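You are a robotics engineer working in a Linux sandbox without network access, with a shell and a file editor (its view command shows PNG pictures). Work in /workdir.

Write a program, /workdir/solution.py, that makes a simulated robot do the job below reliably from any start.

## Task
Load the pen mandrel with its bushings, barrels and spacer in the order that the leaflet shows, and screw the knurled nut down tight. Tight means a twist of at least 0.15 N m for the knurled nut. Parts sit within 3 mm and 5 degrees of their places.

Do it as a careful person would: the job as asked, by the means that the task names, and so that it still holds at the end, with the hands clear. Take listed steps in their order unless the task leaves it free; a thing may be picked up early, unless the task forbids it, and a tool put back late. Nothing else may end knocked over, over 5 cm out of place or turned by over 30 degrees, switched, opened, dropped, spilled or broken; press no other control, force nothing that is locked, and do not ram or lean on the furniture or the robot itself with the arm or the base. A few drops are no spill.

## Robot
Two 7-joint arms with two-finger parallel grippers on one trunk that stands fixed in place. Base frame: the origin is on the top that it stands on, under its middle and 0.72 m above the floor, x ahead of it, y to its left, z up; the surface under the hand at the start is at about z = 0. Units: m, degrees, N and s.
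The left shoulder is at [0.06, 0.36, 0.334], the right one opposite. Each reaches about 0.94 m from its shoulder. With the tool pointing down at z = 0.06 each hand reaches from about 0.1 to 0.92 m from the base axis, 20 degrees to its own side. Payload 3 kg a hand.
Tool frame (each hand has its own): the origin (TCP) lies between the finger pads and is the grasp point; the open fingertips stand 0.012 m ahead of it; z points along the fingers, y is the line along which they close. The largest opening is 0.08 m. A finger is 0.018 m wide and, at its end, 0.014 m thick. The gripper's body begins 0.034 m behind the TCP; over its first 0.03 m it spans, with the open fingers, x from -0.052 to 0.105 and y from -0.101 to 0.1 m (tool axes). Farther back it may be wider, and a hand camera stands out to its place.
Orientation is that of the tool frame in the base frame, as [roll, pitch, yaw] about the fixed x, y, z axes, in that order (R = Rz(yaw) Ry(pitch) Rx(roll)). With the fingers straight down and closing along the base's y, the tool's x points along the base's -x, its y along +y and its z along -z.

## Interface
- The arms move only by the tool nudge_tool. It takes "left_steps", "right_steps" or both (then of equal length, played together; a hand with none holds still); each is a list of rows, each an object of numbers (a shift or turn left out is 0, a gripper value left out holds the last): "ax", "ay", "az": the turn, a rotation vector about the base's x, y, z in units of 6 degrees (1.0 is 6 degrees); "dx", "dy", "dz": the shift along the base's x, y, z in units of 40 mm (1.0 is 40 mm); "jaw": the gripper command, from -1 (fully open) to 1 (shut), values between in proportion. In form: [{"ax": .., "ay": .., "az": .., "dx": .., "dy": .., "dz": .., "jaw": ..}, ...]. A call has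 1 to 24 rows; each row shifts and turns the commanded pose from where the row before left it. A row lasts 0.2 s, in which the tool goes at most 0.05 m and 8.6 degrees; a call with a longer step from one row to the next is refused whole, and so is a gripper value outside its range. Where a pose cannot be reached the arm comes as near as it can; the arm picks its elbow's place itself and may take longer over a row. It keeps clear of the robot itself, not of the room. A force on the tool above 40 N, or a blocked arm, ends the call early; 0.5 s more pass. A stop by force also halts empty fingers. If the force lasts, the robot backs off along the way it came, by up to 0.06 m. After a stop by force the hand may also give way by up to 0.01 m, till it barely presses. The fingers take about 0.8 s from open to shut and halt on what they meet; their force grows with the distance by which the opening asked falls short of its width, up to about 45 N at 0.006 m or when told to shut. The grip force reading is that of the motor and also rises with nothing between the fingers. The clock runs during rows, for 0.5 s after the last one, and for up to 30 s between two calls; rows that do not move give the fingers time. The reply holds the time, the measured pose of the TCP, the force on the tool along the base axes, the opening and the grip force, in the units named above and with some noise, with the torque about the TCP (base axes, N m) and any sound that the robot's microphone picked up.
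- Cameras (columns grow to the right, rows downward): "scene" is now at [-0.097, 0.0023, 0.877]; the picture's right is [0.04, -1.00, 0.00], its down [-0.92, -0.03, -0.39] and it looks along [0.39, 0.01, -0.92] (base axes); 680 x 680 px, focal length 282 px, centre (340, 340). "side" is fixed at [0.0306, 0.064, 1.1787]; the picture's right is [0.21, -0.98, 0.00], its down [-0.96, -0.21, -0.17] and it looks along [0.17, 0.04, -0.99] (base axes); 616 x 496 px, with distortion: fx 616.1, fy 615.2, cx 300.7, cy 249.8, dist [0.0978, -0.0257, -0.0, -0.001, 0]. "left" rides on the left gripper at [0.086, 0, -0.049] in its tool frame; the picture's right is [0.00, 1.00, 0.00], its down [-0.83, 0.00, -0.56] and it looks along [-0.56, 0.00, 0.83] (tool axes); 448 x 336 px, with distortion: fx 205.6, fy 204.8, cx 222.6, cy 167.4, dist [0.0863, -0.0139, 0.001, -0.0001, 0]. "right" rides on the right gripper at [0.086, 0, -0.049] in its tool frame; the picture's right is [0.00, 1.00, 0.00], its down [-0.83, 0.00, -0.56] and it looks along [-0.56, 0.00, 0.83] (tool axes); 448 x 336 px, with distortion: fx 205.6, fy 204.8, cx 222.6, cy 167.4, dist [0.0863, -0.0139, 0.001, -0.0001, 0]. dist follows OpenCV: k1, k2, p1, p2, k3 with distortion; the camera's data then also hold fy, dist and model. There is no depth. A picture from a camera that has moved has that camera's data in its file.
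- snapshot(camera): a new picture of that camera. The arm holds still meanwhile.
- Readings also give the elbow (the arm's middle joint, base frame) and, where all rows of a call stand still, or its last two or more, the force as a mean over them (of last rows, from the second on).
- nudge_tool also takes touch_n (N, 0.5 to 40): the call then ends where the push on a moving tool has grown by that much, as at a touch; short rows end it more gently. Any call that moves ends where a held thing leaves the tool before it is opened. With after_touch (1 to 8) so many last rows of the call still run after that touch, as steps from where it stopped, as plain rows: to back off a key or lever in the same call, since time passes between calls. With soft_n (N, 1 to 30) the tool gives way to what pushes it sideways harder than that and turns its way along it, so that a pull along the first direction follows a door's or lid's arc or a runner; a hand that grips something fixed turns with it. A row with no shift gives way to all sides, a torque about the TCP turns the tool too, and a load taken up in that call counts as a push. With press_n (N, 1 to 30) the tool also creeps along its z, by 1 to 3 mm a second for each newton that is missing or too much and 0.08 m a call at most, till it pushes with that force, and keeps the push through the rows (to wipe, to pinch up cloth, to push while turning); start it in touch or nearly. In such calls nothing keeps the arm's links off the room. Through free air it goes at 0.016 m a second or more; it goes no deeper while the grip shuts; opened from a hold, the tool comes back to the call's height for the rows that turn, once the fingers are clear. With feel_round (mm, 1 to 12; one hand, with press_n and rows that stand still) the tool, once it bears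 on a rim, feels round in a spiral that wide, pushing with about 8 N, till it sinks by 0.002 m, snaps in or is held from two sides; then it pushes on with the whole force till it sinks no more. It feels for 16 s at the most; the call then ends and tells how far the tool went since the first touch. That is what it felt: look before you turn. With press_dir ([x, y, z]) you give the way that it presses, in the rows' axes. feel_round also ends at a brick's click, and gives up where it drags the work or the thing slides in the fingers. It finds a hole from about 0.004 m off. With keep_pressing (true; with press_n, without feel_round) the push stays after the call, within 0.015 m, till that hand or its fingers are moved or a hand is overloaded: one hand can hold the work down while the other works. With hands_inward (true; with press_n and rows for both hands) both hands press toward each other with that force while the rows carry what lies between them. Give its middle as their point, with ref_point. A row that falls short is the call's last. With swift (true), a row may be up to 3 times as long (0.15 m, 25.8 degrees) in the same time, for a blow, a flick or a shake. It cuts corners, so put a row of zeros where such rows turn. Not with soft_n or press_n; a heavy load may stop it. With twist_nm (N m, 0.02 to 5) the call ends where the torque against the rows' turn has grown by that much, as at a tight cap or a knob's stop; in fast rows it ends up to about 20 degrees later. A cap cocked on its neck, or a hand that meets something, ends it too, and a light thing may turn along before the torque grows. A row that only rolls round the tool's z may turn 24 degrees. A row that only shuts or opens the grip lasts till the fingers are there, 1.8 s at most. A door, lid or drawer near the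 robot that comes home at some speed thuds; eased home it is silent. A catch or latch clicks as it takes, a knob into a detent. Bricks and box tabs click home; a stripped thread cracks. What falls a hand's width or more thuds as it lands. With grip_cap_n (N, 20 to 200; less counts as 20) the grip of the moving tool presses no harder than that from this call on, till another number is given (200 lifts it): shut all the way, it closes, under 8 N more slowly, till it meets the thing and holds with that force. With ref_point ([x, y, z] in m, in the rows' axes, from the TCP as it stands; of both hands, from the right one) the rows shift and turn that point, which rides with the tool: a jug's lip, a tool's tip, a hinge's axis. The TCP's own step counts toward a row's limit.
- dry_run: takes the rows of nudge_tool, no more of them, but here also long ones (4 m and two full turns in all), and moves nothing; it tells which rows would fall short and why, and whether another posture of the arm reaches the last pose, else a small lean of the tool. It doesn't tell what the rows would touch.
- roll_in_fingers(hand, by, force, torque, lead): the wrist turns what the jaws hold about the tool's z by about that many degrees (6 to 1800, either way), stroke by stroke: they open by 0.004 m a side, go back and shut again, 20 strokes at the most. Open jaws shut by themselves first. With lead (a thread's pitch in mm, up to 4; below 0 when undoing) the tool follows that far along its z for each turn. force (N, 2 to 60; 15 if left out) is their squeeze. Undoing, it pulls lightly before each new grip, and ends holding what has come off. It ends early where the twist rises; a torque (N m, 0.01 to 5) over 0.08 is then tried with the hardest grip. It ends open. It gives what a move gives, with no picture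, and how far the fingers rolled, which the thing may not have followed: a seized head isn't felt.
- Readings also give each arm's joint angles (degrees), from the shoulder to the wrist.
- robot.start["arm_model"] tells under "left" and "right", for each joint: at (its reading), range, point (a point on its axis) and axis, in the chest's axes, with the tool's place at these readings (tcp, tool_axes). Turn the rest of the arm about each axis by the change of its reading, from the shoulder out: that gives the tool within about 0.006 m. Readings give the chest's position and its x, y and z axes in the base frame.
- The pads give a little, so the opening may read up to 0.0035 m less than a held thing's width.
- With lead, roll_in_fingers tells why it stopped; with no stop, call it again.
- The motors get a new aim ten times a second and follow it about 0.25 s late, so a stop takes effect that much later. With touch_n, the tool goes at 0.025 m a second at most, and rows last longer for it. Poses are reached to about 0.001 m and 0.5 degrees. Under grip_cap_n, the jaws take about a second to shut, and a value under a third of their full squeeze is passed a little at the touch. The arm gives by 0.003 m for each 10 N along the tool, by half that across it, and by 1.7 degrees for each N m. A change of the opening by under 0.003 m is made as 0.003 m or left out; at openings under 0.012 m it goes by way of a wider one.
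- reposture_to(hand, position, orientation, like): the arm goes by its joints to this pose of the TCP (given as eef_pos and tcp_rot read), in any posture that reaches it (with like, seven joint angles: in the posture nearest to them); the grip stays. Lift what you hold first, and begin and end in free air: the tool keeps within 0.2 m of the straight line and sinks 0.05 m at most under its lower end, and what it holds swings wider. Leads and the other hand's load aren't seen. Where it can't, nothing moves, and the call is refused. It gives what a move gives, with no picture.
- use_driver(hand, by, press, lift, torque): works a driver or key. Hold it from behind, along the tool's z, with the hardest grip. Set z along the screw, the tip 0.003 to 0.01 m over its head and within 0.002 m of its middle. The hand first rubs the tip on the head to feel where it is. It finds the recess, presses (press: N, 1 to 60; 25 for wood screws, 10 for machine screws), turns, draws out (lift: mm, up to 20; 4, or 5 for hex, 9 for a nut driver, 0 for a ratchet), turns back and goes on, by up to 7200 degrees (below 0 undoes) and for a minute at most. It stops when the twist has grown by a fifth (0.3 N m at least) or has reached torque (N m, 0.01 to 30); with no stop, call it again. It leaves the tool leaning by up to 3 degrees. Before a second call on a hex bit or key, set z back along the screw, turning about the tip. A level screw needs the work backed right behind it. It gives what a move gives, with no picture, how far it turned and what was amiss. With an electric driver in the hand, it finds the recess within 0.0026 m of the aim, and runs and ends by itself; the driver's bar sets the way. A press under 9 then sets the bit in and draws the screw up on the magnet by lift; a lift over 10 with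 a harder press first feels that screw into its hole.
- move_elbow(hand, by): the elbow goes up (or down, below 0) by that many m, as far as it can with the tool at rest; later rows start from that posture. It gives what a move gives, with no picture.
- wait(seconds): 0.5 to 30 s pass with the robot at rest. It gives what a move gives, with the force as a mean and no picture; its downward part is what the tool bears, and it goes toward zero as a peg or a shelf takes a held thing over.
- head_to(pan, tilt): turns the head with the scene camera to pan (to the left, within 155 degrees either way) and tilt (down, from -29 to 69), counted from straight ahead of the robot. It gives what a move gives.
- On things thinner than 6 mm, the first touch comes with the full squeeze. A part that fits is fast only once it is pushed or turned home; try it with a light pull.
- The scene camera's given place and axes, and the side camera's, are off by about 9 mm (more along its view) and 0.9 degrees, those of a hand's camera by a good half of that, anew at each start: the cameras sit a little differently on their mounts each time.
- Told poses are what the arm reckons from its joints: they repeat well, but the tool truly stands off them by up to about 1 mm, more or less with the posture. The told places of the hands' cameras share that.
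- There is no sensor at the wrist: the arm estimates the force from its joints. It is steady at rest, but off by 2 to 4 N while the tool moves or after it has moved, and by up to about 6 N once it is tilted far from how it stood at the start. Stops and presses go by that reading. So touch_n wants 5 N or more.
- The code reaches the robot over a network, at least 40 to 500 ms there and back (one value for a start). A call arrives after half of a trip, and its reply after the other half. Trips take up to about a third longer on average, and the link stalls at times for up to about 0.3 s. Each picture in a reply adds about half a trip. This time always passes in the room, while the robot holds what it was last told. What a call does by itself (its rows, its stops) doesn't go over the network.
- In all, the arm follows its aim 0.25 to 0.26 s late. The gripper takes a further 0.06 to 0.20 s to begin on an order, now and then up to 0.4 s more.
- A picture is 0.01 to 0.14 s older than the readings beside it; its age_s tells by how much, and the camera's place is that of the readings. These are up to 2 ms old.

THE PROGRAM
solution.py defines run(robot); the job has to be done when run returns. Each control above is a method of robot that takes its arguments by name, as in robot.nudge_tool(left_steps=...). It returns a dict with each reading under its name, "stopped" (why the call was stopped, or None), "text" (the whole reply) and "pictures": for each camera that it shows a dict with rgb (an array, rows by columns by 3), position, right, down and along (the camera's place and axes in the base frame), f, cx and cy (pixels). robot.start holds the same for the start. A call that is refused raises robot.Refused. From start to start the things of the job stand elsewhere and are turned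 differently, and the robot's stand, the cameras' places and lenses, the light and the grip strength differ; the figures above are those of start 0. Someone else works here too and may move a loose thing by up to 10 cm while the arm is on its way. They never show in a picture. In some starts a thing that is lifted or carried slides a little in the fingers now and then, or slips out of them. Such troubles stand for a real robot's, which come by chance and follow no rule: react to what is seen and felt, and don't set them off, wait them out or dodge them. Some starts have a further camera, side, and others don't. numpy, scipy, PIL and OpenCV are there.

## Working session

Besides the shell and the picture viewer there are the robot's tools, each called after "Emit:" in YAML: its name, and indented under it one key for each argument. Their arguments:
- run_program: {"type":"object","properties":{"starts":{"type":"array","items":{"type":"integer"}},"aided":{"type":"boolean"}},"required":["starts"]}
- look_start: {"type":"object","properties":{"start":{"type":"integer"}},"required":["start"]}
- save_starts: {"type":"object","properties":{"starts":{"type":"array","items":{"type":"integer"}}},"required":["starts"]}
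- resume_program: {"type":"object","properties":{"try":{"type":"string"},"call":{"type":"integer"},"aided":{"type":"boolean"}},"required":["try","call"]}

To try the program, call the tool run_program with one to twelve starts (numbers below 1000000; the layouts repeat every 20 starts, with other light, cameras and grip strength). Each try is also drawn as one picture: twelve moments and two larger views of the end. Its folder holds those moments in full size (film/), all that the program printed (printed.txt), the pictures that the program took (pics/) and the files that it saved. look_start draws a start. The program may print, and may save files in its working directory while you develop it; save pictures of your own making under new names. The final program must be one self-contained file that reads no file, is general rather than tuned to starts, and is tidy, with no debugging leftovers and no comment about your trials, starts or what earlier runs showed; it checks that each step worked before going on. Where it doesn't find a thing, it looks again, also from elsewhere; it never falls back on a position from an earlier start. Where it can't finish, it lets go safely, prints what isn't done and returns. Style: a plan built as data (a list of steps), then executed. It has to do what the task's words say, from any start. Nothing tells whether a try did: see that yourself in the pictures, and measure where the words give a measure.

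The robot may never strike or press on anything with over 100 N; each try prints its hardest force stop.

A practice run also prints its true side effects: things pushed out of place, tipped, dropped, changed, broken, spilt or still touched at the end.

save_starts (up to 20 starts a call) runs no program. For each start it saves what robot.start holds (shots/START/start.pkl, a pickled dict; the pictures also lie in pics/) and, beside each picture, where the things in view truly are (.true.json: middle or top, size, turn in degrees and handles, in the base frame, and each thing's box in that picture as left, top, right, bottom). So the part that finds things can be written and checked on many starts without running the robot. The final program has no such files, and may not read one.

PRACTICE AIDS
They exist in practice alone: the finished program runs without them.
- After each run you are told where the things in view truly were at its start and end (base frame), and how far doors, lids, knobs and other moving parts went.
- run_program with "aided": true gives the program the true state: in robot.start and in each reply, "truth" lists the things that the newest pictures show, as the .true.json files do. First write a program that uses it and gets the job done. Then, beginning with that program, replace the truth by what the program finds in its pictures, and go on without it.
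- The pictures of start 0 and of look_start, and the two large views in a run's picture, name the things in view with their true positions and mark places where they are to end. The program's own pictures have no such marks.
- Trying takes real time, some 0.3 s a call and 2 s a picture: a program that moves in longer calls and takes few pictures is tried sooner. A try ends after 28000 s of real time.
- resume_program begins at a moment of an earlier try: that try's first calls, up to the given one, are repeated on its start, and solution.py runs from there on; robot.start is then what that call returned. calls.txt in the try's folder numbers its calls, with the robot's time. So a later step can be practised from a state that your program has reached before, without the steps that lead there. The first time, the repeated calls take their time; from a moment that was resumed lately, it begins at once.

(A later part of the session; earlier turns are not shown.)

```bash
cd /workdir; python dev/sum.py 037_start5 138 200 f | cut -c1-250 | grep -v "wait r"; echo; python dev/sum.py 037_start5 238 272 f | cut -c1-200| grep -v "wait r"; echo; python dev/sum.py 037_start11 92 112 f | cut -c1-200| grep -v "wait r"
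```

```text
  138 repo r go [197.6, 19.8, 255.1] [180.0, -0.1, -92.0] w 0.0338 t 297.7
  139 nudg r is_on_rod [197.6, 19.8, 255.1] [180.0, -0.1, -92.0] w 0.0798 t 299.1
  140 nudg r is_on_rod [197.4, 19.4, 124.4] [180.0, -0.1, -92.0] w 0.0798 t 300.7
140    outline 0.77
  142 nudg r is_on_rod [197.1, 19.4, 255.0] [180.0, -0.1, -92.0] w 0.0798 t 302.5
142 STEP load the brass bushing
142 right best_take 792 ([0.167, 0.192, 0.014, 80.0, 0.0], gap 13 merit -9) 0.8s
  143 nudg r go [166.6, 143.4, 254.7] [180.0, 0.0, -99.9] w 0.0798 t 304.7
  144 repo r go [167.1, 143.3, 254.6] [180.0, 0.1, -99.9] w 0.0798 t 306.0
  145 repo r go [167.1, 143.3, 254.6] [180.0, 0.1, -99.9] w 0.0798 t 307.7
  146 nudg r pick [167.1, 143.3, 254.5] [180.0, 0.1, -99.9] w 0.0281 t 309.1
146    WAY [[ 0.1679  0.1728  0.1035 80.      0.    ]
146  [ 0.1679  0.1908  0.0135 80.      0.    ]] [ 45.  44.  44.  43.  40.  39.  39.  39.  39.  36.  34.  33.  31.  29.  28.  27.  27.  27.  26.  26.  26.  25.  25.  24.  19.  14.   9.   4.  -1.  -6. -10. 
146 Could not load the brass bushing: the right hand's way is not free.
148 right best_take 792 ([0.168, 0.191, 0.014, 260.0, 0.0], gap 17 merit -12) 1.9s
148 right withdraw 1 ([0.33, -0.05, 0.255, 49.0, 0.0], gap 54 merit -0) 0.2s
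  150 nudg r withdraw [330.4, -50.1, 254.9] [179.9, 0.1, -130.8] w 0.0281 t 316.8
  151 repo r withdraw [330.1, -49.9, 255.0] [179.9, 0.1, -130.7] w 0.0281 t 318.1
  152 repo r withdraw [330.2, -49.7, 254.8] [179.9, 0.1, -130.7] w 0.0281 t 319.3
  153 nudg r go [264.5, 118.5, 254.9] [179.9, 0.0, 18.7] w 0.0281 t 324.5
  154 nudg r go [219.6, 185.7, 255.0] [-179.8, 0.3, 76.0] w 0.0281 t 326.9
154 Could not load the brass bushing: the right hand ...: it fell short.
155 right best_take 792 ([0.167, 0.191, 0.014, 140.0, 0.0], gap 8 merit -21) 0.9s
155 left best_take 792 None 1.2s
155 right withdraw 1 ([0.33, -0.05, 0.255, 49.0, 0.0], gap 41 merit -0) 0.4s
  157 nudg r withdraw [313.6, 9.8, 254.9] [179.7, -0.3, -76.2] w 0.0281 t 336.9
  158 nudg r withdraw [330.6, -50.2, 254.7] [179.6, -0.3, -131.3] w 0.0281 t 339.3
  159 nudg r go [168.4, 190.2, 255.0] [-180.0, -0.3, -40.7] w 0.0281 t 342.9
159 Could not load the brass bushing: reposture_to was refused: it found no way there; nothing moved.
160 right best_take 792 ([0.168, 0.191, 0.014, 80.0, 0.0], gap 15 merit -20) 1.8s
160 left best_take 792 None 1.5s
  162 nudg r go [168.9, 141.5, 254.6] [-180.0, -0.3, -100.7] w 0.0281 t 350.1
  163 repo r go [167.7, 142.4, 254.4] [180.0, -0.3, -100.1] w 0.0281 t 351.6
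  164 repo r go [167.7, 142.4, 254.5] [180.0, -0.3, -100.1] w 0.0281 t 353.6
  165 repo r go [167.6, 142.5, 255.5] [180.0, -0.3, -100.1] w 0.0281 t 356.2
  166 nudg r pick [167.6, 142.5, 255.5] [180.0, -0.3, -100.1] w 0.0281 t 357.0
166    WAY [[ 0.1673  0.1725  0.1035 80.      0.    ]
166  [ 0.1673  0.1905  0.0135 80.      0.    ]] [ 47.  47.  46.  42.  40.  39.  38.  38.  39.  36.  34.  33.  32.  30.  29.  28.  28.  27.  27.  27.  26.  26.  23.  18.  12.   6.   1.  -5. -10. -16. -21. 
166 Could not load the brass bushing: the right hand's way is not free.
168 right best_take 792 ([0.167, 0.191, 0.014, 260.0, 0.0], gap 17 merit -24) 5.0s
168 left best_take 792 None 2.6s
168 right withdraw 1 ([0.33, -0.05, 0.255, 49.0, 0.0], gap 54 merit -0) 0.8s
  170 nudg r withdraw [329.8, -50.3, 255.1] [179.8, 0.1, -130.9] w 0.0281 t 365.4
  171 repo r withdraw [329.7, -49.9, 255.0] [179.8, 0.0, -130.9] w 0.0281 t 366.4
  172 nudg r go [264.4, 118.0, 255.1] [179.9, -0.1, 18.8] w 0.0281 t 371.6
  173 nudg r go [219.9, 185.6, 255.0] [-179.9, 0.0, 75.4] w 0.0281 t 374.0
173 Could not load the brass bushing: the right hand ...: it fell short.
174 right best_take 792 ([0.167, 0.191, 0.014, 140.0, 0.0], gap 8 merit -34) 3.2s
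174 left best_take 792 None 1.5s
174 right best_take 11040 ([0.165, 0.193, 0.014, 142.5, 0.0], gap 10 merit -31) 19.1s
174 left best_take 11040 ([0.171, 0.193, 0.016, 22.5, 50.0], gap 5 merit -52) 19.9s
174 right withdraw 1 ([0.33, -0.05, 0.255, 49.0, 0.0], gap 42 merit -0) 0.5s
  176 nudg r withdraw [313.3, 9.2, 254.6] [180.0, 0.0, -75.9] w 0.0281 t 395.5
  177 nudg r withdraw [329.5, -50.9, 254.8] [179.9, 0.0, -131.1] w 0.0281 t 397.9
  178 nudg r go [168.8, 189.3, 254.7] [179.8, -0.3, -39.1] w 0.0281 t 401.3
178 Could not load the brass bushing: reposture_to was refused: it found no way there; nothing moved.
179 right best_take 792 ([0.168, 0.191, 0.014, 80.0, 0.0], gap 16 merit -32) 2.4s
179 left best_take 792 None 1.5s
179 right best_take 11040 ([0.168, 0.191, 0.015, 255.0, 15.0], gap 6 merit -31) 13.4s
179 left best_take 11040 ([0.171, 0.193, 0.016, 22.5, 50.0], gap 5 merit -52) 16.0s
179 right withdraw 1 ([0.33, -0.05, 0.255, 49.0, 0.0], gap 57 merit -0) 0.4s
  181 nudg r withdraw [334.5, -54.4, 255.1] [179.8, -0.1, -132.6] w 0.0281 t 420.4
181 Could not load the brass bushing: the right hand ...: it fell short.
182 right best_take 792 ([0.168, 0.191, 0.014, 80.0, 0.0], gap 11 merit -35) 2.5s
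182 left best_take 792 None 1.3s
182 right best_take 11040 ([0.169, 0.195, 0.015, 255.0, 15.0], gap 7 merit -30) 11.6s
182 left best_take 11040 ([0.171, 0.193, 0.016, 22.5, 50.0], gap 5 merit -52) 15.0s
  184 nudg r go [231.1, 130.2, 255.1] [180.0, -10.8, 19.5] w 0.0281 t 440.4
  185 nudg r go [201.9, 161.7, 254.4] [-179.8, -12.8, 46.9] w 0.0281 t 442.0
185 Could not load the brass bushing: the right hand ...: it fell short.
186 right best_take 792 ([0.167, 0.192, 0.014, 260.0, 0.0], gap 15 merit -34) 4.7s
186 left best_take 792 ([0.167, 0.192, 0.016, 20.0, 50.0], gap 3 merit -54) 2.8s
186 right best_take 11040 ([0.167, 0.192, 0.015, 82.5, -15.0], gap 7 merit -25) 14.0s
186 left best_take 11040 ([0.171, 0.193, 0.016, 22.5, 50.0], gap 5 merit -51) 10.5s
  188 nudg r go [202.1, 161.6, 254.4] [-179.8, -12.8, 45.5] w 0.0281 t 459.3
188 Could not load the brass bushing: the right hand ...: it fell short.
189 right best_take 792 ([0.167, 0.191, 0.014, 260.0, 0.0], gap 16 merit -34) 1.0s
189 left best_take 792 None 0.4s
189 right best_take 11040 ([0.167, 0.191, 0.014, -30.0, 5.0], gap 3 merit -34) 6.7s
189 left best_take 11040 ([0.171, 0.193, 0.016, 22.5, 50.0], gap 5 merit -52) 9.4s
  191 nudg r go [202.2, 161.6, 254.4] [-179.8, -12.8, 45.6] w 0.0281 t 476.2
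191 Could not load the brass bushing: the right hand ...: it fell short.
192 right best_take 792 ([0.167, 0.191, 0.014, 80.0, 0.0], gap 10 merit -36) 1.2s
192 left best_take 792 None 0.7s
192 right best_take 11040 ([0.167, 0.191, 0.014, -30.0, 5.0], gap 3 merit -34) 4.4s
192 left best_take 11040 ([0.171, 0.193, 0.016, 22.5, 50.0], gap 5 merit -52) 5.7s
  194 nudg r go [202.4, 162.8, 254.6] [179.8, -12.5, 41.0] w 0.0281 t 492.3
194 Could not load the brass bushing: the right hand ...: it fell short.
195 right best_take 792 ([0.167, 0.192, 0.014, 80.0, 0.0], gap 9 merit -38) 2.4s
195 left best_take 792 ([0.167, 0.192, 0.016, 20.0, 50.0], gap 3 merit -54) 1.3s
195 right best_take 11040 ([0.167, 0.192, 0.014, 82.5, 5.0], gap 13 merit -37) 5.0s
195 left best_take 11040 ([0.171, 0.193, 0.016, 22.5, 50.0], gap 5 merit -51) 10.8s
195 right withdraw 1 ([0.33, -0.05, 0.255, 49.0, 0.0], gap 42 merit -0) 0.1s
  197 nudg r withdraw [321.0, -25.2, 255.6] [-179.6, -1.5, -110.6] w 0.0281 t 512.2
  198 nudg r withdraw [329.9, -50.0, 255.2] [-179.8, 0.2, -131.1] w 0.0281 t 513.6
  199 nudg r go [168.2, 153.7, 255.3] [-179.7, -5.1, -97.8] w 0.0281 t 516.0
  200 repo r go [169.3, 154.3, 255.2] [-179.9, -5.2, -97.4] w 0.0281 t 517.4

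  238 nudg r pick [165.3, 236.2, 136.7] [-180.0, 39.9, -34.4] w 0.0 t 583.0 row 6 SLIP
238 Could not load the short maple barrel: the right hand ...: row 6 SLIP.
  240 nudg r let_go [165.3, 236.2, 136.6] [180.0, 40.0, -34.4] w 0.0338 t 586.8
  241 nudg r rise [200.9, 211.7, 255.1] [-180.0, 39.9, -34.4] w 0.0338 t 588.5
241 PARTS ['maple [119, 189, 10] lean 90 s 1.06'] missing []
241 right best_take 231 ([0.119, 0.189, 0.015, 149.088, -10.0], gap 6 merit -70) 0.9s
241 left best_take 231 None 0.5s
241 right best_take 9940 ([0.113, 0.193, 0.014, 149.088, -5.0], gap 11 merit -57) 3.3s
241 left best_take 9940 None 4.7s
241 right best_take 6210 ([0.119, 0.189, 0.013, 74.088, 0.0], gap 7 merit -72) 2.0s
241 left best_take 6210 None 2.9s
  243 nudg r go [143.9, 187.4, 254.9] [-179.8, 11.2, -31.7] w 0.0338 t 601.2
243 Could not load the short maple barrel: the right hand ...: it fell short.
244 PARTS ['maple [120, 190, 10] lean 90 s 1.67'] missing []
244 right best_take 231 ([0.12, 0.19, 0.015, -28.032, 10.0], gap 10 merit -63) 0.8s
244 left best_take 231 None 0.8s
244 right best_take 9940 ([0.12, 0.19, 0.015, -28.032, 15.0], gap 15 merit -61) 4.1s
244 left best_take 9940 None 6.7s
244 right best_take 6210 ([0.12, 0.19, 0.013, 69.468, 0.0], gap 8 merit -68) 2.3s
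244 left best_take 6210 None 3.8s
244 right withdraw 1 ([0.33, -0.05, 0.255, 49.0, 0.0], gap 53 merit -0) 0.1s
  246 nudg r withdraw [329.6, -49.9, 255.1] [179.7, 0.1, -130.7] w 0.0338 t 619.5
  247 repo r withdraw [329.8, -49.6, 255.4] [-179.8, 0.0, -131.0] w 0.0338 t 620.9
  248 nudg r go [176.2, 159.8, 255.1] [179.9, -15.2, 151.8] w 0.0338 t 624.1
  249 repo r go [176.3, 159.7, 255.0] [179.9, -15.2, 151.9] w 0.0338 t 625.5
  250 repo r go [176.4, 159.7, 254.7] [179.9, -15.2, 151.9] w 0.0338 t 627.2
  251 repo r go [176.3, 159.7, 255.2] [179.9, -15.3, 151.9] w 0.0338 t 629.0
  252 nudg r pick [176.3, 159.7, 255.1] [179.9, -15.2, 151.9] w 0.0399 t 630.0
252 PARTS ['maple [118, 190, 10] lean 90 s 1.72'] missing []
  254 nudg r pick [175.2, 159.8, 251.9] [179.9, -15.2, 151.9] w 0.0399 t 631.4
254 Could not load the short maple barrel: the right hand ...: it fell short.
255 PARTS ['maple [118, 190, 10] lean 90 s 1.78'] missing []
255 right best_take 231 ([0.118, 0.19, 0.015, -28.032, 10.0], gap 10 merit -71) 0.4s
255 left best_take 231 None 0.3s
255 right best_take 9940 ([0.125, 0.187, 0.015, -28.032, 10.0], gap 13 merit -69) 2.4s
255 left best_take 9940 None 3.6s
255 right best_take 6210 ([0.121, 0.194, 0.013, 76.968, 0.0], gap 8 merit -75) 1.8s
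255 left best_take 6210 None 3.1s
  257 nudg r go [175.2, 159.8, 252.0] [179.9, -15.2, 151.9] w 0.0399 t 646.2
257 Could not load the short maple barrel: the right hand ...: it fell short.
258 PARTS ['maple [118, 190, 10] lean 90 s 1.77'] missing []
258 right best_take 231 ([0.118, 0.19, 0.015, 151.968, -10.0], gap 10 merit -74) 0.3s
258 left best_take 231 None 0.3s
258 right best_take 9940 ([0.118, 0.19, 0.014, 151.968, -5.0], gap 13 merit -72) 2.4s
258 left best_take 9940 None 6.1s
258 right best_take 6210 ([0.121, 0.194, 0.013, 76.968, 0.0], gap 8 merit -75) 4.1s
258 left best_take 6210 None 6.6s
258 right withdraw 1 ([0.33, -0.05, 0.255, 49.0, 0.0], gap 53 merit -0) 0.4s
  260 nudg r withdraw [329.9, -49.5, 254.9] [179.9, 0.5, -130.8] w 0.0399 t 664.3
  261 repo r withdraw [329.9, -49.9, 255.3] [-179.8, 0.0, -131.0] w 0.0399 t 665.7
  262 repo r withdraw [330.0, -50.0, 254.8] [-179.8, 0.0, -131.0] w 0.0399 t 667.0
  263 repo r withdraw [330.2, -49.5, 255.4] [-179.9, 0.0, -131.0] w 0.0399 t 668.2
  264 nudg r go [140.5, 177.7, 255.0] [180.0, 5.0, -29.3] w 0.0399 t 671.8
264 Could not load the short maple barrel: reposture_to was refused: it found no way there; nothing moved.
265 PARTS ['maple [120, 190, 10] lean 90 s 1.60'] missing []
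265 right best_take 231 ([0.12, 0.19, 0.016, 150.048, -20.0], gap 6 merit -76) 0.4s
265 left best_take 231 None 0.3s
265 right best_take 9940 ([0.114, 0.193, 0.016, 150.048, -20.0], gap 6 merit -72) 2.3s
265 left best_take 9940 None 4.0s
265 right best_take 6210 ([0.12, 0.19, 0.013, 67.548, 0.0], gap 7 merit -69) 2.0s
265 left best_take 6210 None 2.7s
  267 nudg r go [123.6, 139.0, 255.0] [-179.8, -0.1, -113.7] w 0.0399 t 689.9
  268 repo r go [119.2, 141.2, 255.1] [-179.8, -0.2, -112.4] w 0.0399 t 691.2
  269 nudg r pick [119.3, 141.2, 255.0] [-179.8, -0.2, -112.4] w 0.054 t 692.2
269 PARTS ['maple [120, 189, 10] lean 90 s 1.58'] missing []
269    WAY [[ 0.1197  0.1695  0.111  69.468   0.    ]
269  [ 0.1197  0.189   0.0135 69.468   0.    ]] [ 8.  9. 10. 11. 11. 10. 10. 10. 10. 10. 10. 10.  9. 10. 10. 11. 11. 11. 11. 11. 11. 11. 11. 11. 11. 12. 13. 14. 12.  7.  3. -1.] [('short maple barrel'
269 Could not load the short maple barrel: the right hand's way is not free.
271 PARTS ['maple [119, 189, 10] lean 90 s 1.57'] missing []
271 right best_take 231 ([0.119, 0.189, 0.016, 151.968, -20.0], gap 6 merit -73) 0.4s
271 left best_take 231 None 0.3s
271 right best_take 9940 ([0.113, 0.192, 0.016, 151.968, -20.0], gap 6 merit -72) 2.1s
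271 left best_take 9940 None 3.8s
271 right best_take 6210 ([0.119, 0.189, 0.013, 69.468, 0.0], gap 7 merit -83) 2.5s
271 left best_take 6210 None 3.4s

   92 nudg r is_on_rod [222.3, 74.5, 109.9] [-179.8, -0.1, -110.4] w 0.0802 t 206.9
92    outline 0.39
   94 nudg r is_on_rod [221.9, 74.8, 255.5] [-179.8, -0.1, -110.5] w 0.0802 t 209.1
94 STEP load the long walnut barrel
94 right best_take 429 ([0.096, -0.125, 0.045, 31.536, 60.0], gap 5 merit -48) 2.1s
94 left best_take 429 ([0.096, -0.125, 0.045, -226.464, -20.0], gap 23 merit -21) 0.7s
94 right withdraw 1 ([0.38, -0.5, 0.38, -24.0, 0.0], gap 78 merit -0) 0.1s
   95 nudg r withdraw [379.7, -500.2, 379.9] [179.8, 0.1, 156.2] w 0.0802 t 215.6
   96 repo r withdraw [379.8, -499.7, 380.2] [179.8, 0.1, 156.3] w 0.0802 t 217.1
   97 repo r withdraw [379.8, -499.5, 380.1] [179.8, 0.0, 156.3] w 0.0802 t 218.5
   98 nudg l go [376.4, 82.4, 303.7] [180.0, 12.3, 50.9] w 0.0802 t 223.8
   99 nudg l go [129.0, -108.2, 256.0] [179.9, 20.0, -44.4] w 0.0802 t 227.3
99 Could not load the long walnut barrel: the left hand ...: it fell short.
100 right best_take 429 ([0.097, -0.126, 0.045, 31.536, 60.0], gap 6 merit -50) 1.3s
100 left best_take 429 ([0.097, -0.126, 0.045, -46.464, 20.0], gap 18 merit -25) 1.4s
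100 left withdraw 1 ([0.33, 0.05, 0.255, -49.0, 0.0], gap 48 merit -0) 0.3s
  102 nudg l withdraw [307.2, 20.6, 255.1] [179.9, 3.2, 104.1] w 0.0802 t 238.8
  103 nudg l withdraw [330.1, 50.5, 255.1] [-179.9, -0.1, 131.0] w 0.0802 t 240.6
  104 repo l withdraw [329.8, 50.1, 254.8] [-179.8, -0.1, 130.9] w 0.0802 t 242.0
  105 nudg l go [126.1, -108.5, 254.9] [180.0, -19.4, 133.3] w 0.0802 t 244.4
105 Could not load the long walnut barrel: reposture_to was refused: it found no way there; nothing moved.
106 right best_take 429 ([0.096, -0.125, 0.045, 29.616, 60.0], gap 8 merit -43) 2.8s
106 left best_take 429 ([0.096, -0.125, 0.045, -216.384, -40.0], gap 13 merit -33) 1.1s
106 right best_take 18837 ([0.102, -0.12, 0.045, 25.616, 50.0], gap 11 merit -30) 76.1s
106 left best_take 18837 ([0.096, -0.125, 0.045, -212.384, -35.0], gap 18 merit -30) 25.6s
  108 nudg l go [189.2, -153.1, 254.8] [179.8, 28.7, -12.5] w 0.0802 t 283.1
  109 nudg l go [198.0, -158.8, 254.7] [179.9, 35.3, -32.6] w 0.0802 t 284.7
  110 repo l go [193.9, -161.2, 255.5] [-179.9, 35.0, -32.3] w 0.0802 t 286.2
  111 nudg l pick [194.0, -161.2, 255.3] [-179.8, 35.0, -32.3] w 0.0399 t 287.5
```

```bash
cd /workdir && ls && ls dev src && wc -l src/*.py && cat src/00_head.py src/10_geom.py src/20_view.py
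```

```text
dev
pics
runs
shots
solution.py
src
start0
dev:
aid.py
base.py
bases.pkl
c1.py
cal.py
cal2.py
cam.py
ckpt.py
collect.py
d1.py
d2.py
d3.py
d4.py
d5.py
data.py
dryB.pkl
dryS.pkl
e1.py
e2.py
e3.py
e4.py
e5.py
ed.py
feas.py
feas2.py
feas3.py
findbase.py
geo.py
kin.py
leaf.py
log.py
m0.png
m1.png
mc
mc.py
mk.sh
montage.py
mount0_left.npy
mount0_right.npy
mount1_left.npy
mount1_right.npy
mounts.pkl
p1.py
probe.pkl
probe1.py
probe2.py
probe3.py
probe4.py
reg.py
rodlook.py
show.py
sim.py
sum.py
t1.py
t10.py
t11.py
t12.py
t13.py
t14.py
t15.py
t16.py
t17.py
t18.py
t19.py
t2.py
t20.py
t21.py
t22.py
t23.py
t24.py
t25.py
t26.py
t27.py
t28.py
t29.py
t3.py
t30.py
t31.py
t4.py
t5.py
t6.py
t7.py
t8.py
t9.py
v1.py
v2.py
v3.py
v4.py
v5.py
v6.py

src:
00_head.py
10_geom.py
20_view.py
25_scene.py
27_calib.py
30_parts.py
40_arm.py
45_grasps.py
50_job.py
   58 src/00_head.py
  275 src/10_geom.py
  111 src/20_view.py
   47 src/25_scene.py
   82 src/27_calib.py
  216 src/30_parts.py
  182 src/40_arm.py
  161 src/45_grasps.py
  606 src/50_job.py
 1738 total
"""Load the pen mandrel in the leaflet's order and screw the knurled nut down tight.

Lengths are in metres and angles in degrees. A pose is [x, y, z, yaw, tilt]: the place of the
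TCP, the heading in which the hand's camera looks, and the lean of the tool about the line along which the
fingers close (0 is straight down, above 0 the camera's side rises).
"""

from collections import Counter
from contextlib import suppress
from dataclasses import dataclass, replace
from functools import cache

import cv2
import numpy as np
from scipy.ndimage import gaussian_filter1d, map_coordinates, maximum_filter, uniform_filter1d
from scipy.optimize import least_squares, linear_sum_assignment
from scipy.spatial.transform import Rotation


# ------------------------------------------------------------------------------------------
# The things of the job
# ------------------------------------------------------------------------------------------

@dataclass(frozen=True)
class Kind:
    name: str
    width: float
    height: float
    square: bool
    colour: tuple               # how much lighter, redder and yellower than the bench it looks
    colour_spread: tuple
    hub: float = 0.0            # the height of a narrow hub at its lower end

    def underside(self, bore):
        """How far the part reaches below its centre when its bore points this way."""
        return (self.height * abs(bore[2]) + self.width * np.hypot(*bore[:2])) / 2


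STEEL = Kind("steel bushing", 0.013, 0.014, False, (0.15, 0.12, -0.08), (0.55, 0.07, 0.13))
WALNUT = Kind("long walnut barrel", 0.021, 0.053, True, (-0.25, 0.38, 0.05), (0.35, 0.08, 0.12))
BRASS = Kind("brass bushing", 0.016, 0.012, False, (0.1, 0.30, 0.48), (0.6, 0.10, 0.26))
MAPLE = Kind("short maple barrel", 0.021, 0.041, True, (0.5, 0.24, 0.05), (0.35, 0.07, 0.12))
SPACER = Kind("spacer", 0.017, 0.012, False, (-0.5, 0.13, -0.11), (0.45, 0.07, 0.11))
NUT = Kind("knurled nut", 0.024, 0.014, False, (0.15, 0.32, 0.55), (0.6, 0.10, 0.30), 0.004)
KINDS = (STEEL, WALNUT, BRASS, MAPLE, SPACER, NUT)
BORE, HUB_WIDTH = 0.007, 0.014

FOOT = np.array([0.078, 0.112, 0.020])      # the mandrel's wooden foot
COLLAR_TOP = 0.034
ROD_TOP = 0.188
PITCH = 0.001
LEAFLET_WIDTH, LEAFLET_LENGTH, LEAFLET_LEAN, LEAFLET_DEPTH = 0.42, 0.297, 27.0, 0.193

UP = np.array([0.0, 0.0, 1.0])
FINGERTIP = 0.012                           # how far the fingertips stand ahead of the TCP
FINGER_ROOM = 0.013                         # how much wider than a part the fingers open
TRAVEL_HEIGHT = 0.255                       # the longest part clears the rod at this height


# ------------------------------------------------------------------------------------------
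# Geometry: poses, the arms' chains and what they must keep clear of
# ------------------------------------------------------------------------------------------

def turn(axis, degrees):
    """Rotation matrices about one axis, for any array of angles."""
    angle = np.radians(np.asarray(degrees, float))[..., None, None]
    cross = np.cross(np.eye(3), axis)
    return np.eye(3) + np.sin(angle) * cross + (1 - np.cos(angle)) * (cross @ cross)


def tool_axes(pose):
    return turn(UP, pose[..., 3]) @ turn([0, 1, 0], 180 + pose[..., 4])


def heading(degrees):
    return turn(UP, degrees)[..., 0]


def wrap(degrees, period=360):
    return (degrees + period / 2) % period - period / 2


def hover_over(pose, slant=0.0, lean=(0.0, 0.0)):
    """The pose drawn back to the travel height, on a slant that is this share of the tool's tilt and
    that leans besides by so much in x and y for each metre of rise."""
    along = tool_axes(pose * [1, 1, 1, 1, slant])[..., 2]
    hover = np.array(pose, float)
    hover[..., :3] += (along / along[..., 2:] + [*lean, 0]) * np.maximum(TRAVEL_HEIGHT - pose[..., 2:3], 0)
    return hover


def hovers_over(pose):
    """The hover poses from which a hand may come down to a pose, the plainest first."""
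    return ([hover_over(pose, slant) for slant in (0.5, 0, 1)]
            + [hover_over(pose, 0.5, lean) for lean in ((0.2, 0), (0, 0.2), (0, -0.2))])


def between(start, goal, fractions, pivot=None):
    """Poses from start to goal: on a straight line, or swung round the pivot, but not out towards the wall."""
    start, goal = np.broadcast_arrays(start, goal)
    poses = start + np.multiply.outer(fractions, goal - start)
    if pivot is not None:
        ends = [np.log((p[..., :2] - pivot[:2]) @ [1, 1j]) for p in (start, goal)]
        arm = np.exp(ends[0] + np.multiply.outer(fractions, ends[1] - ends[0]))
        poses[..., 0] = np.minimum(pivot[0] + arm.real, np.maximum(np.maximum(start, goal)[..., 0], 0.38))
        poses[..., 1] = pivot[1] + arm.imag
    return poses


def box(centre, size, axes=np.eye(3), radius=0.0):
    """An obstacle: a box, grown all round by the radius."""
    return np.array(centre, float), axes, np.array(size) / 2, radius


def ball(centre, radius):
    return box(centre, np.zeros(3), radius=radius)


def capsule(a, b, radius):
    a, b = np.array(a, float), np.array(b, float)
    axes = Rotation.align_vectors([b - a], [UP])[0].as_matrix()
    return box((a + b) / 2, [0, 0, np.linalg.norm(b - a)], axes, radius)


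def grown(obstacles, by):
    return [(centre, axes, half, radius + by) for centre, axes, half, radius in obstacles]


def distance(points, obstacles):
    """Distance from each point to the nearest obstacle, below 0 inside one."""
    points = np.asarray(points)
    nearest = np.full(points.shape[:-1], np.inf)
    for centre, axes, half, radius in obstacles:
        out = np.abs((points - centre) @ axes) - half
        gap = np.linalg.norm(np.maximum(out, 0), axis=-1) + np.minimum(out.max(-1), 0)
        nearest = np.minimum(nearest, gap - radius)
    return nearest


def gripper_spheres(opening, mirror):
    """Spheres [x, y, z, radius] in the tool frame that cover a hand; the fingers' six come first."""
    fingers = [[0, side * (opening / 2 + out), z, radius] for side in (1, -1)
               for out, z, radius in ((0.007, 0.003, 0.010), (0.012, -0.012, 0.012), (0.016, -0.027, 0.013))]
    body = ([[0, y, -0.055, 0.023] for y in np.linspace(-0.082, 0.082, 11)]
            + [[0, y, -0.087, 0.031] for y in np.linspace(-0.074, 0.074, 7)])
    back = [[-0.037, y, z, 0.018] for y in (-0.009, 0.009) for z in (-0.059, -0.078)]
    camera = [[0.092, 0, -0.066, 0.020], [0.062, 0, -0.088, 0.014], [0.038, 0, -0.100, 0.015]]
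    wrist = [[0, -0.058 * mirror, -0.125, 0.036], [0, 0.070 * mirror, -0.112, 0.022], [0, 0, -0.130, 0.046],
             [0, 0, -0.165, 0.048], [0, 0, -0.207, 0.052], [0, 0, -0.250, 0.052]]
    return np.array(fingers + body + back + camera + wrist)


def clearance(centres, radii, obstacles):
    """The least gap between an arm's spheres and the obstacles or, fingers aside, the bench."""
    return np.minimum((distance(centres, obstacles) - radii).min(-1), (centres[..., 2] - radii)[..., 6:].min(-1))


class Chain:
    """One arm's kinematics, for many postures at once."""

    def __init__(self, model, chest):
        self.at, self.limits = np.array(model["at"]), np.array(model["range"])
        self.points = np.array(model["point"]) + chest
        self.axes = np.array(model["axis"]) / np.linalg.norm(model["axis"], axis=1)[:, None]
        self.tcp = np.array(model["tcp"]) + chest
        self.tool = Rotation.from_matrix(np.array(model["tool_axes"]).T).as_matrix()
        self.shoulder = self.points[0]
        self.mirror = np.sign(self.shoulder[1])     # the arms are mirror images of each other

    def forward(self, joints):
        """The TCP, the tool's axes, and each joint's point and axis."""
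        rotation = np.broadcast_to(np.eye(3), joints.shape[:-1] + (3, 3))
        shift, points, axes = np.zeros(3), [], []
        for i, (point, axis) in enumerate(zip(self.points, self.axes)):
            points.append(rotation @ point + shift)
            axes.append(rotation @ axis)
            rotation = rotation @ turn(axis, joints[..., i] - self.at[i])
            shift = points[-1] - rotation @ point
        return rotation @ self.tcp + shift, rotation @ self.tool, np.stack(points, -2), np.stack(axes, -2)

    def spare(self, joints, axes=None):
        """The degrees that a posture has to spare at the joints' ends and in the elbow's swing."""
        axes = self.forward(joints)[3] if axes is None else axes
        room = np.minimum(joints - self.limits[:, 0], self.limits[:, 1] - joints).min(-1)
        return np.minimum(room, ELBOW_SWING - np.degrees(np.arcsin(np.abs(axes[..., 3, 2]))))

    def track(self, joints, poses, swivel=0.0):
        """The postures along paths of poses, with the least joint motion as the arm picks them, and
        the degrees that each has to spare. A swivel, in degrees of joint motion
        for each pose, takes the elbow round the line from shoulder to wrist meanwhile."""
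        joints = np.broadcast_to(joints, poses.shape[1:-1] + (7,))
        drift = np.zeros(joints.shape) + [-1, 0, 1, 0, 0, 0, 0]
        postures, spare = [], []
        for pose, wanted in zip(poses, tool_axes(poses)):
            for correction in range(3):
                tcp, tool, points, axes = self.forward(joints)
                error = np.concatenate([pose[..., :3] - tcp, np.cross(tool, wanted, axis=-2).sum(-1) / 2], -1)
                rates = np.concatenate([np.cross(axes, tcp[..., None, :] - points), axes], -1)
                gram = np.swapaxes(rates, -1, -2) @ rates + 1e-4 * np.eye(6)
                joints = joints + np.degrees(rates @ np.linalg.solve(gram, error[..., None]))[..., 0]
                if correction == 0 and np.any(swivel):
                    idle = np.linalg.svd(rates)[0][..., 6]
                    drift = idle * np.where(np.sum(idle * drift, -1) < 0, -1, 1)[..., None]
                    joints = joints + drift * np.asarray(swivel)[..., None]
            spare.append(np.where(np.linalg.norm(error, axis=-1) < 0.003, self.spare(joints, axes), -90))
            postures.append(joints)
        return np.array(postures), np.array(spare)

    def spheres(self, joints, opening):
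        """Centres and radii of spheres that cover the arm from the fingers up to the upper arm."""
        tcp, tool, points, axes = self.forward(joints)
        hand = gripper_spheres(opening, self.mirror)
        upper, elbow, wrist = points[..., 2, :], points[..., 3, :], points[..., 5, :]
        elbow_axis, wrist_axis, forearm = axes[..., 3, :], -self.mirror * axes[..., 5, :], axes[..., 4, :]
        forearm = forearm * np.sign(np.sum(forearm * (elbow - wrist), -1))[..., None]
        flange = tcp - 0.2 * tool[..., 2]
        links = [((wrist + flange) / 2, 0.054), (wrist, 0.055),
                 (wrist + 0.04 * wrist_axis, 0.055), (wrist + 0.08 * wrist_axis, 0.052),
                 (wrist + 0.08 * forearm + 0.08 * wrist_axis, 0.04),
                 (wrist + 0.15 * forearm + 0.06 * wrist_axis, 0.045),
                 (wrist + 0.23 * forearm, 0.06), (wrist + 0.31 * forearm, 0.06),
                 (elbow + 0.05 * elbow_axis, 0.062), (elbow - 0.05 * elbow_axis, 0.062),
                 (0.25 * self.shoulder + 0.75 * upper, 0.062), (0.55 * self.shoulder + 0.45 * upper, 0.062)]
        centres = np.concatenate([tcp[..., None, :] + hand[:, :3] @ np.swapaxes(tool, -1, -2),
                                  np.stack([centre for centre, _ in links], -2)], -2)
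        return centres, np.r_[hand[:, 3], [radius + 0.006 for _, radius in links]]

    def stand(self):
        """The arm's foot and column."""
        foot = self.shoulder * [1, 1, 0]
        return [capsule(foot - 0.05 * UP, foot + 0.01 * UP, 0.073), capsule(foot, foot + 0.24 * UP, 0.060),
                box(foot + [-0.058, 0, 0.009], [0.186, 0.175, 0.018]),
                capsule(foot + [-0.06, 0, 0.05], foot + [0, 0, 0.07], 0.07)]

    def keep_out(self):
        """The zone round the foot and the column that the robot keeps its hands out of."""
        foot = self.shoulder * [1, 1, 0]
        return [capsule(foot + 0.03 * UP, foot + 0.167 * UP, 0.101), capsule(foot + [-0.07, 0, 0.04], foot + 0.07 * UP, 0.106),
                capsule(foot + [-0.02, -0.04, 0], foot + [-0.02, 0.04, 0], 0.085)]

    def body(self, joints):
        """The arm above its column as obstacles, with the berth that the robot gives its moving links."""
        across = 0.06 * self.forward(joints)[3][1]
        centres, radii = self.spheres(joints, 0.08)
        return ([capsule(self.shoulder - across, self.shoulder + across, 0.068)]
                + [capsule(self.shoulder + side * across, self.shoulder - 0.15 * UP, 0.062) for side in (1, -1)]
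                + [ball(centre, radius + 0.06) for centre, radius in zip(centres[:-1], radii) if radius > 0.039]
                + [ball(centres[-1], radii[-1] + 0.01), ball(centres[:6].mean(0) + 0.06 * UP, 0.16)])


LEAST_CLEARANCE, JOINT_MARGIN = 0.003, 2.0
ELBOW_SWING = 32        # with its elbow swung out farther, an arm does not keep to the planned posture
CAMERA_POST = [capsule([0, 0, -0.05], [0, 0, 0.05], 0.059), box([-0.028, 0, 0.108], [0.20, 0.066, 0.036]),
               capsule([0.015, 0, 0.11], [-0.16, 0, 0.85], 0.025), capsule([-0.02, 0, 0.25], [-0.16, 0, 0.85], 0.045)]
BENCH = box([0.27, 0, 0], [0.76, 0.84, 0])
WALL_AND_SHELF = [box([0.87, 0, 0.5], [0.4, 3, 2]), box([0.70, 0, 0.615], [0.38, 3, 0.09]),
                  box([0.70, 0, 0.52], [0.24, 3, 0.12])]


@dataclass
class Reach:
    """A way to bring a hand to a pose: across to the hover pose, into a posture, then down."""
    choice: int
    pose: np.ndarray
    hover: np.ndarray
    posture: np.ndarray
    clearance: float
    merit: float
    detour: bool = False

    def above(self, pose, rise):
        """A pose drawn back, parallel to this reach's way down, till it has risen by so much."""
        return pose + (self.hover - self.pose) * rise / (self.hover[2] - self.pose[2])


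def ways_down(poses, hand, obstacles):
    """For each pose, the hover pose from which a hand comes down to it most freely, and its clearance on that way."""
    spread = hand[:, :3] @ np.swapaxes(tool_axes(poses), -1, -2)
    at_end = clearance(poses[:, None, :3] + spread, hand[:, 3], obstacles)
    hovers, room = poses.copy(), np.full(len(poses), LEAST_CLEARANCE - 0.001)
    for trials in hovers_over(poses):
        gap = np.where(room < 0.015, at_end, 0)
        for level in between(trials, poses, np.linspace(0, 1, 13)[:-1]):
            better = gap > room + 0.001
            gap[better] = np.minimum(gap[better], clearance(level[better, None, :3] + spread[better], hand[:, 3], obstacles))
        better = gap > room + 0.001
        hovers[better], room[better] = trials[better], gap[better]
    return hovers, room


def find_reaches(chain, joints, start, poses, hovers, room, merits, opening, obstacles):
    """The ways in which an arm can get to one of these poses untouched, best first."""
    way_down, room = between(hovers, poses, np.linspace(0, 1, 13)), room.copy()
    order = np.argsort(-(merits + worth(room)))
    order = order[room[order] > LEAST_CLEARANCE]
    reaches, fractions = [], np.linspace(0, 1, 19)[1:]
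    fading = np.clip(1.5 - 3 * fractions, 0, 1)     # what is lacking at the start is excused for a while
    for batch in np.array_split(order, 1 + len(order) // 32):
        if len(batch) == 0 or (reaches and reaches[0].merit > merits[batch[0]] + worth(room[batch[0]])):
            break
        across, spare = chain.track(joints, between(start, hovers[batch], fractions, chain.shoulder))
        spare = spare + np.outer(fading, max(JOINT_MARGIN + 2 - chain.spare(joints), 0))
        gap = clearance(*chain.spheres(across[1::2], opening), obstacles)
        gap = (gap + np.outer(fading[1::2], max(0.01 - clearance(*chain.spheres(joints, opening), obstacles), 0))).min(0)
        usable = (spare.min(0) > JOINT_MARGIN) & (gap > LEAST_CLEARANCE)
        room[batch] = np.minimum(room[batch], gap)
        if not usable.any():
            continue
        batch, arrival = batch[usable], across[-1][usable]
        swivelled, spare = chain.track(arrival, np.tile(hovers[batch], (8, 2, 1, 1)), np.array([[-12.0], [12.0]]))
        swivelled, spare = swivelled[1::2], np.minimum.accumulate(spare)[1::2]
        postures = np.concatenate([arrival[None], swivelled.reshape(8, -1, 7)])
        spare = np.concatenate([np.full((1, len(batch)), 90), spare.reshape(8, -1)])
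        down, spare_down = chain.track(postures, np.repeat(way_down[:, None, batch], 9, 1))
        spare = np.minimum(spare, spare_down.min(0))
        gap = clearance(*chain.spheres(down[[0, 3, 6, 8, 10, 11, 12]], opening), obstacles).min(0)
        gap = np.minimum(gap, room[batch])
        merit = (merits[batch] + worth(gap) + 0.3 * np.minimum(spare, 10) - 3
                 - 0.01 * np.abs(postures - arrival).max(-1) - (postures[..., 2] / 35) ** 2
                 - (np.ptp(down[..., 4], axis=0) / 25) ** 2)
        merit[(spare < JOINT_MARGIN) | (gap < LEAST_CLEARANCE)] = -np.inf
        for column, (row, index) in enumerate(zip(merit.argmax(0), batch)):
            if np.isfinite(merit[row, column]):
                reaches.append(Reach(index, poses[index], hovers[index], postures[row, column],
                                     gap[row, column], merit[row, column]))
        reaches.sort(key=lambda reach: -reach.merit)
    return reaches


def worth(gap):
    """What a clearance counts for in a reach's merit: much while it is small, nothing more once ample."""
    return np.interp(gap, [0, 0.010, 0.020, 0.035], [-40, -10, -3, 0])



# ------------------------------------------------------------------------------------------
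# Pictures
# ------------------------------------------------------------------------------------------

FINGER_BOXES = [(0.006, 0.0, [0.020, 0.014, 0.022]), (0.012, -0.014, [0.022, 0.019, 0.016]),
                (0.016, -0.035, [0.024, 0.026, 0.030])]     # how far out, how far along, size


def camera_axes(picture):
    return Rotation.from_matrix(np.array([picture["right"], picture["down"], picture["along"]]).T).as_matrix()


class View:
    """A picture and its camera. A hand's camera is placed by the hand's reading and its mount."""

    def __init__(self, picture, arm=None):
        self.rgb = picture["rgb"].astype(np.float32)
        red, green, blue = np.moveaxis(np.log(self.rgb + 8), -1, 0)
        self.light, self.redness, self.yellowness = (red + green + blue) / 3, red - green, green - blue
        self.size = np.array(self.rgb.shape[1::-1])
        self.focal = np.array([picture["f"], picture.get("fy", picture["f"])])
        self.middle = np.array([picture["cx"], picture["cy"]])
        self.distortion = np.array(picture.get("dist", np.zeros(5)), float)
        self.place, self.axes = np.array(picture["position"], float), camera_axes(picture)
        self.fingers = []
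        if arm:
            self.tcp, self.tool, self.opening = arm.position, self.axes @ arm.camera_axes.T, arm.opening
            self.fingers = [box(self.tcp + self.tool @ [0, side * (self.opening / 2 + out), z], size, self.tool)
                            for side in (1, -1) for out, z, size in FINGER_BOXES]
            self.told = self.tcp + self.tool @ arm.camera_place, self.axes
            self.remount(arm.mount)

    def remount(self, mount):
        """Shift and turn the camera from its told place, in its own axes."""
        place, axes = self.told
        self.place, self.axes = place + axes @ mount[:3], axes @ Rotation.from_rotvec(mount[3:]).as_matrix()
        return self

    def project(self, points):
        local = np.reshape(points - self.place, (-1, 3)) @ self.axes
        x, y = local.T[:2] / np.maximum(local[:, 2], 1e-3)
        k1, k2, p1, p2, k3 = self.distortion
        r2 = np.minimum(x * x + y * y, 3.0)
        gain = 1 + r2 * (k1 + r2 * (k2 + r2 * k3)) + 2 * (p2 * x + p1 * y)
        pixels = np.stack([x * gain + r2 * p2, y * gain + r2 * p1], -1) * self.focal + self.middle
        return pixels.reshape(np.shape(points)[:-1] + (2,))

    def shows(self, pixels, margin=2):
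        return ((pixels > margin) & (pixels < self.size - 1 - margin)).all(-1)

    def sees(self, points):
        """Which points lie in the picture and are not hidden by the camera's own fingers."""
        return self.shows(self.project(points)) & ~hidden(self.place, points, self.fingers)

    def study(self, obstacles, bench=None):
        """Work out the layers in which parts are sought: the colours against the bench's, and where
        the picture is clear of the fingers and of these obstacles."""
        pixels = np.stack(np.meshgrid(*[np.arange(1.5, length, 4) for length in self.size]), -1)
        flat = cv2.undistortPoints((pixels.reshape(-1, 1, 2) - self.middle) / self.focal, np.eye(3), self.distortion)
        rays = np.dstack([flat.reshape(pixels.shape), np.ones(pixels.shape[:2])]) @ self.axes.T
        ground = self.place + rays * (self.place[2] - 0.003) / np.maximum(-rays[..., 2:], 0.1)
        clear = ~hidden(self.place, ground, self.fingers + grown(obstacles, 0.003))
        colours = np.dstack([self.light, self.redness, self.yellowness])
        on_bench = colours[2::4, 2::4][clear & (distance(ground, [BENCH]) < 0.01)]
        self.bench = np.median(on_bench, axis=0) if bench is None or (obstacles and len(on_bench) > 1000) else bench
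        clear = cv2.resize(clear.astype(np.float32), self.size, interpolation=cv2.INTER_LINEAR)
        self.layers = np.dstack([cv2.GaussianBlur(colours - self.bench, (0, 0), 0.5), np.float32(clear > 0.7)])
        return self


def hidden(eye, points, obstacles):
    """Which points have an obstacle between them and the eye."""
    rays = np.reshape(points - eye, (-1, 3))
    blocked = np.zeros(len(rays), bool)
    for obstacle in obstacles:
        centre, axes, half, radius = obstacle
        origin, local = (eye - centre) @ axes, rays @ axes + 1e-12
        sides = np.copysign(half + radius, local)
        enter, leave = np.maximum(((-sides - origin) / local).max(1), 0), np.minimum(((sides - origin) / local).min(1), 1)
        near = np.flatnonzero((enter < leave) & ~blocked)
        inside = eye + rays[near] * np.linspace(enter[near], leave[near], 7)[1:-1, :, None]
        blocked[near] = distance(inside, [obstacle]).min(0) < 1e-6
    return blocked.reshape(np.shape(points)[:-1])


def sample(image, pixels):
    """The image's values at an array of pixels [column, row]; outside the image they are 0."""
    flat = np.reshape(pixels, (-1, 2))
    sheet = np.zeros((len(flat) // 512 + 1, 512, 2), np.float32)
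    sheet.reshape(-1, 2)[:len(flat)] = flat
    values = cv2.remap(image, sheet, None, cv2.INTER_LINEAR).reshape((-1,) + image.shape[2:])
    return values[:len(flat)].reshape(np.shape(pixels)[:-1] + image.shape[2:])


def grid(centre, half, step, z=0.0):
    """Points of a level rectangle, with x along the first axis and y along the second."""
    along, across = [np.arange(-round(extent / step), round(extent / step) + 1) * step for extent in np.broadcast_to(half, 2)]
    return np.stack(np.broadcast_arrays(centre[0] + along[:, None], centre[1] + across, z), -1)


def search(score, start, steps, counts, rounds=3):
    """The best-scoring values on a grid round the start, then on ever finer grids round the best."""
    best, steps = np.array(start, float), np.array(steps, float)
    for _ in range(rounds):
        axes = [value + step * np.arange(-count, count + 1) for value, step, count in zip(best, steps, counts)]
        trials = np.stack(np.meshgrid(*axes), -1).reshape(-1, len(best))
        scores = np.concatenate([score(batch) for batch in np.array_split(trials, 1 + len(trials) // 500)])
        best, steps, counts = trials[scores.argmax()], steps / 2.5, np.minimum(counts, 2)
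    return best, scores.max()
```

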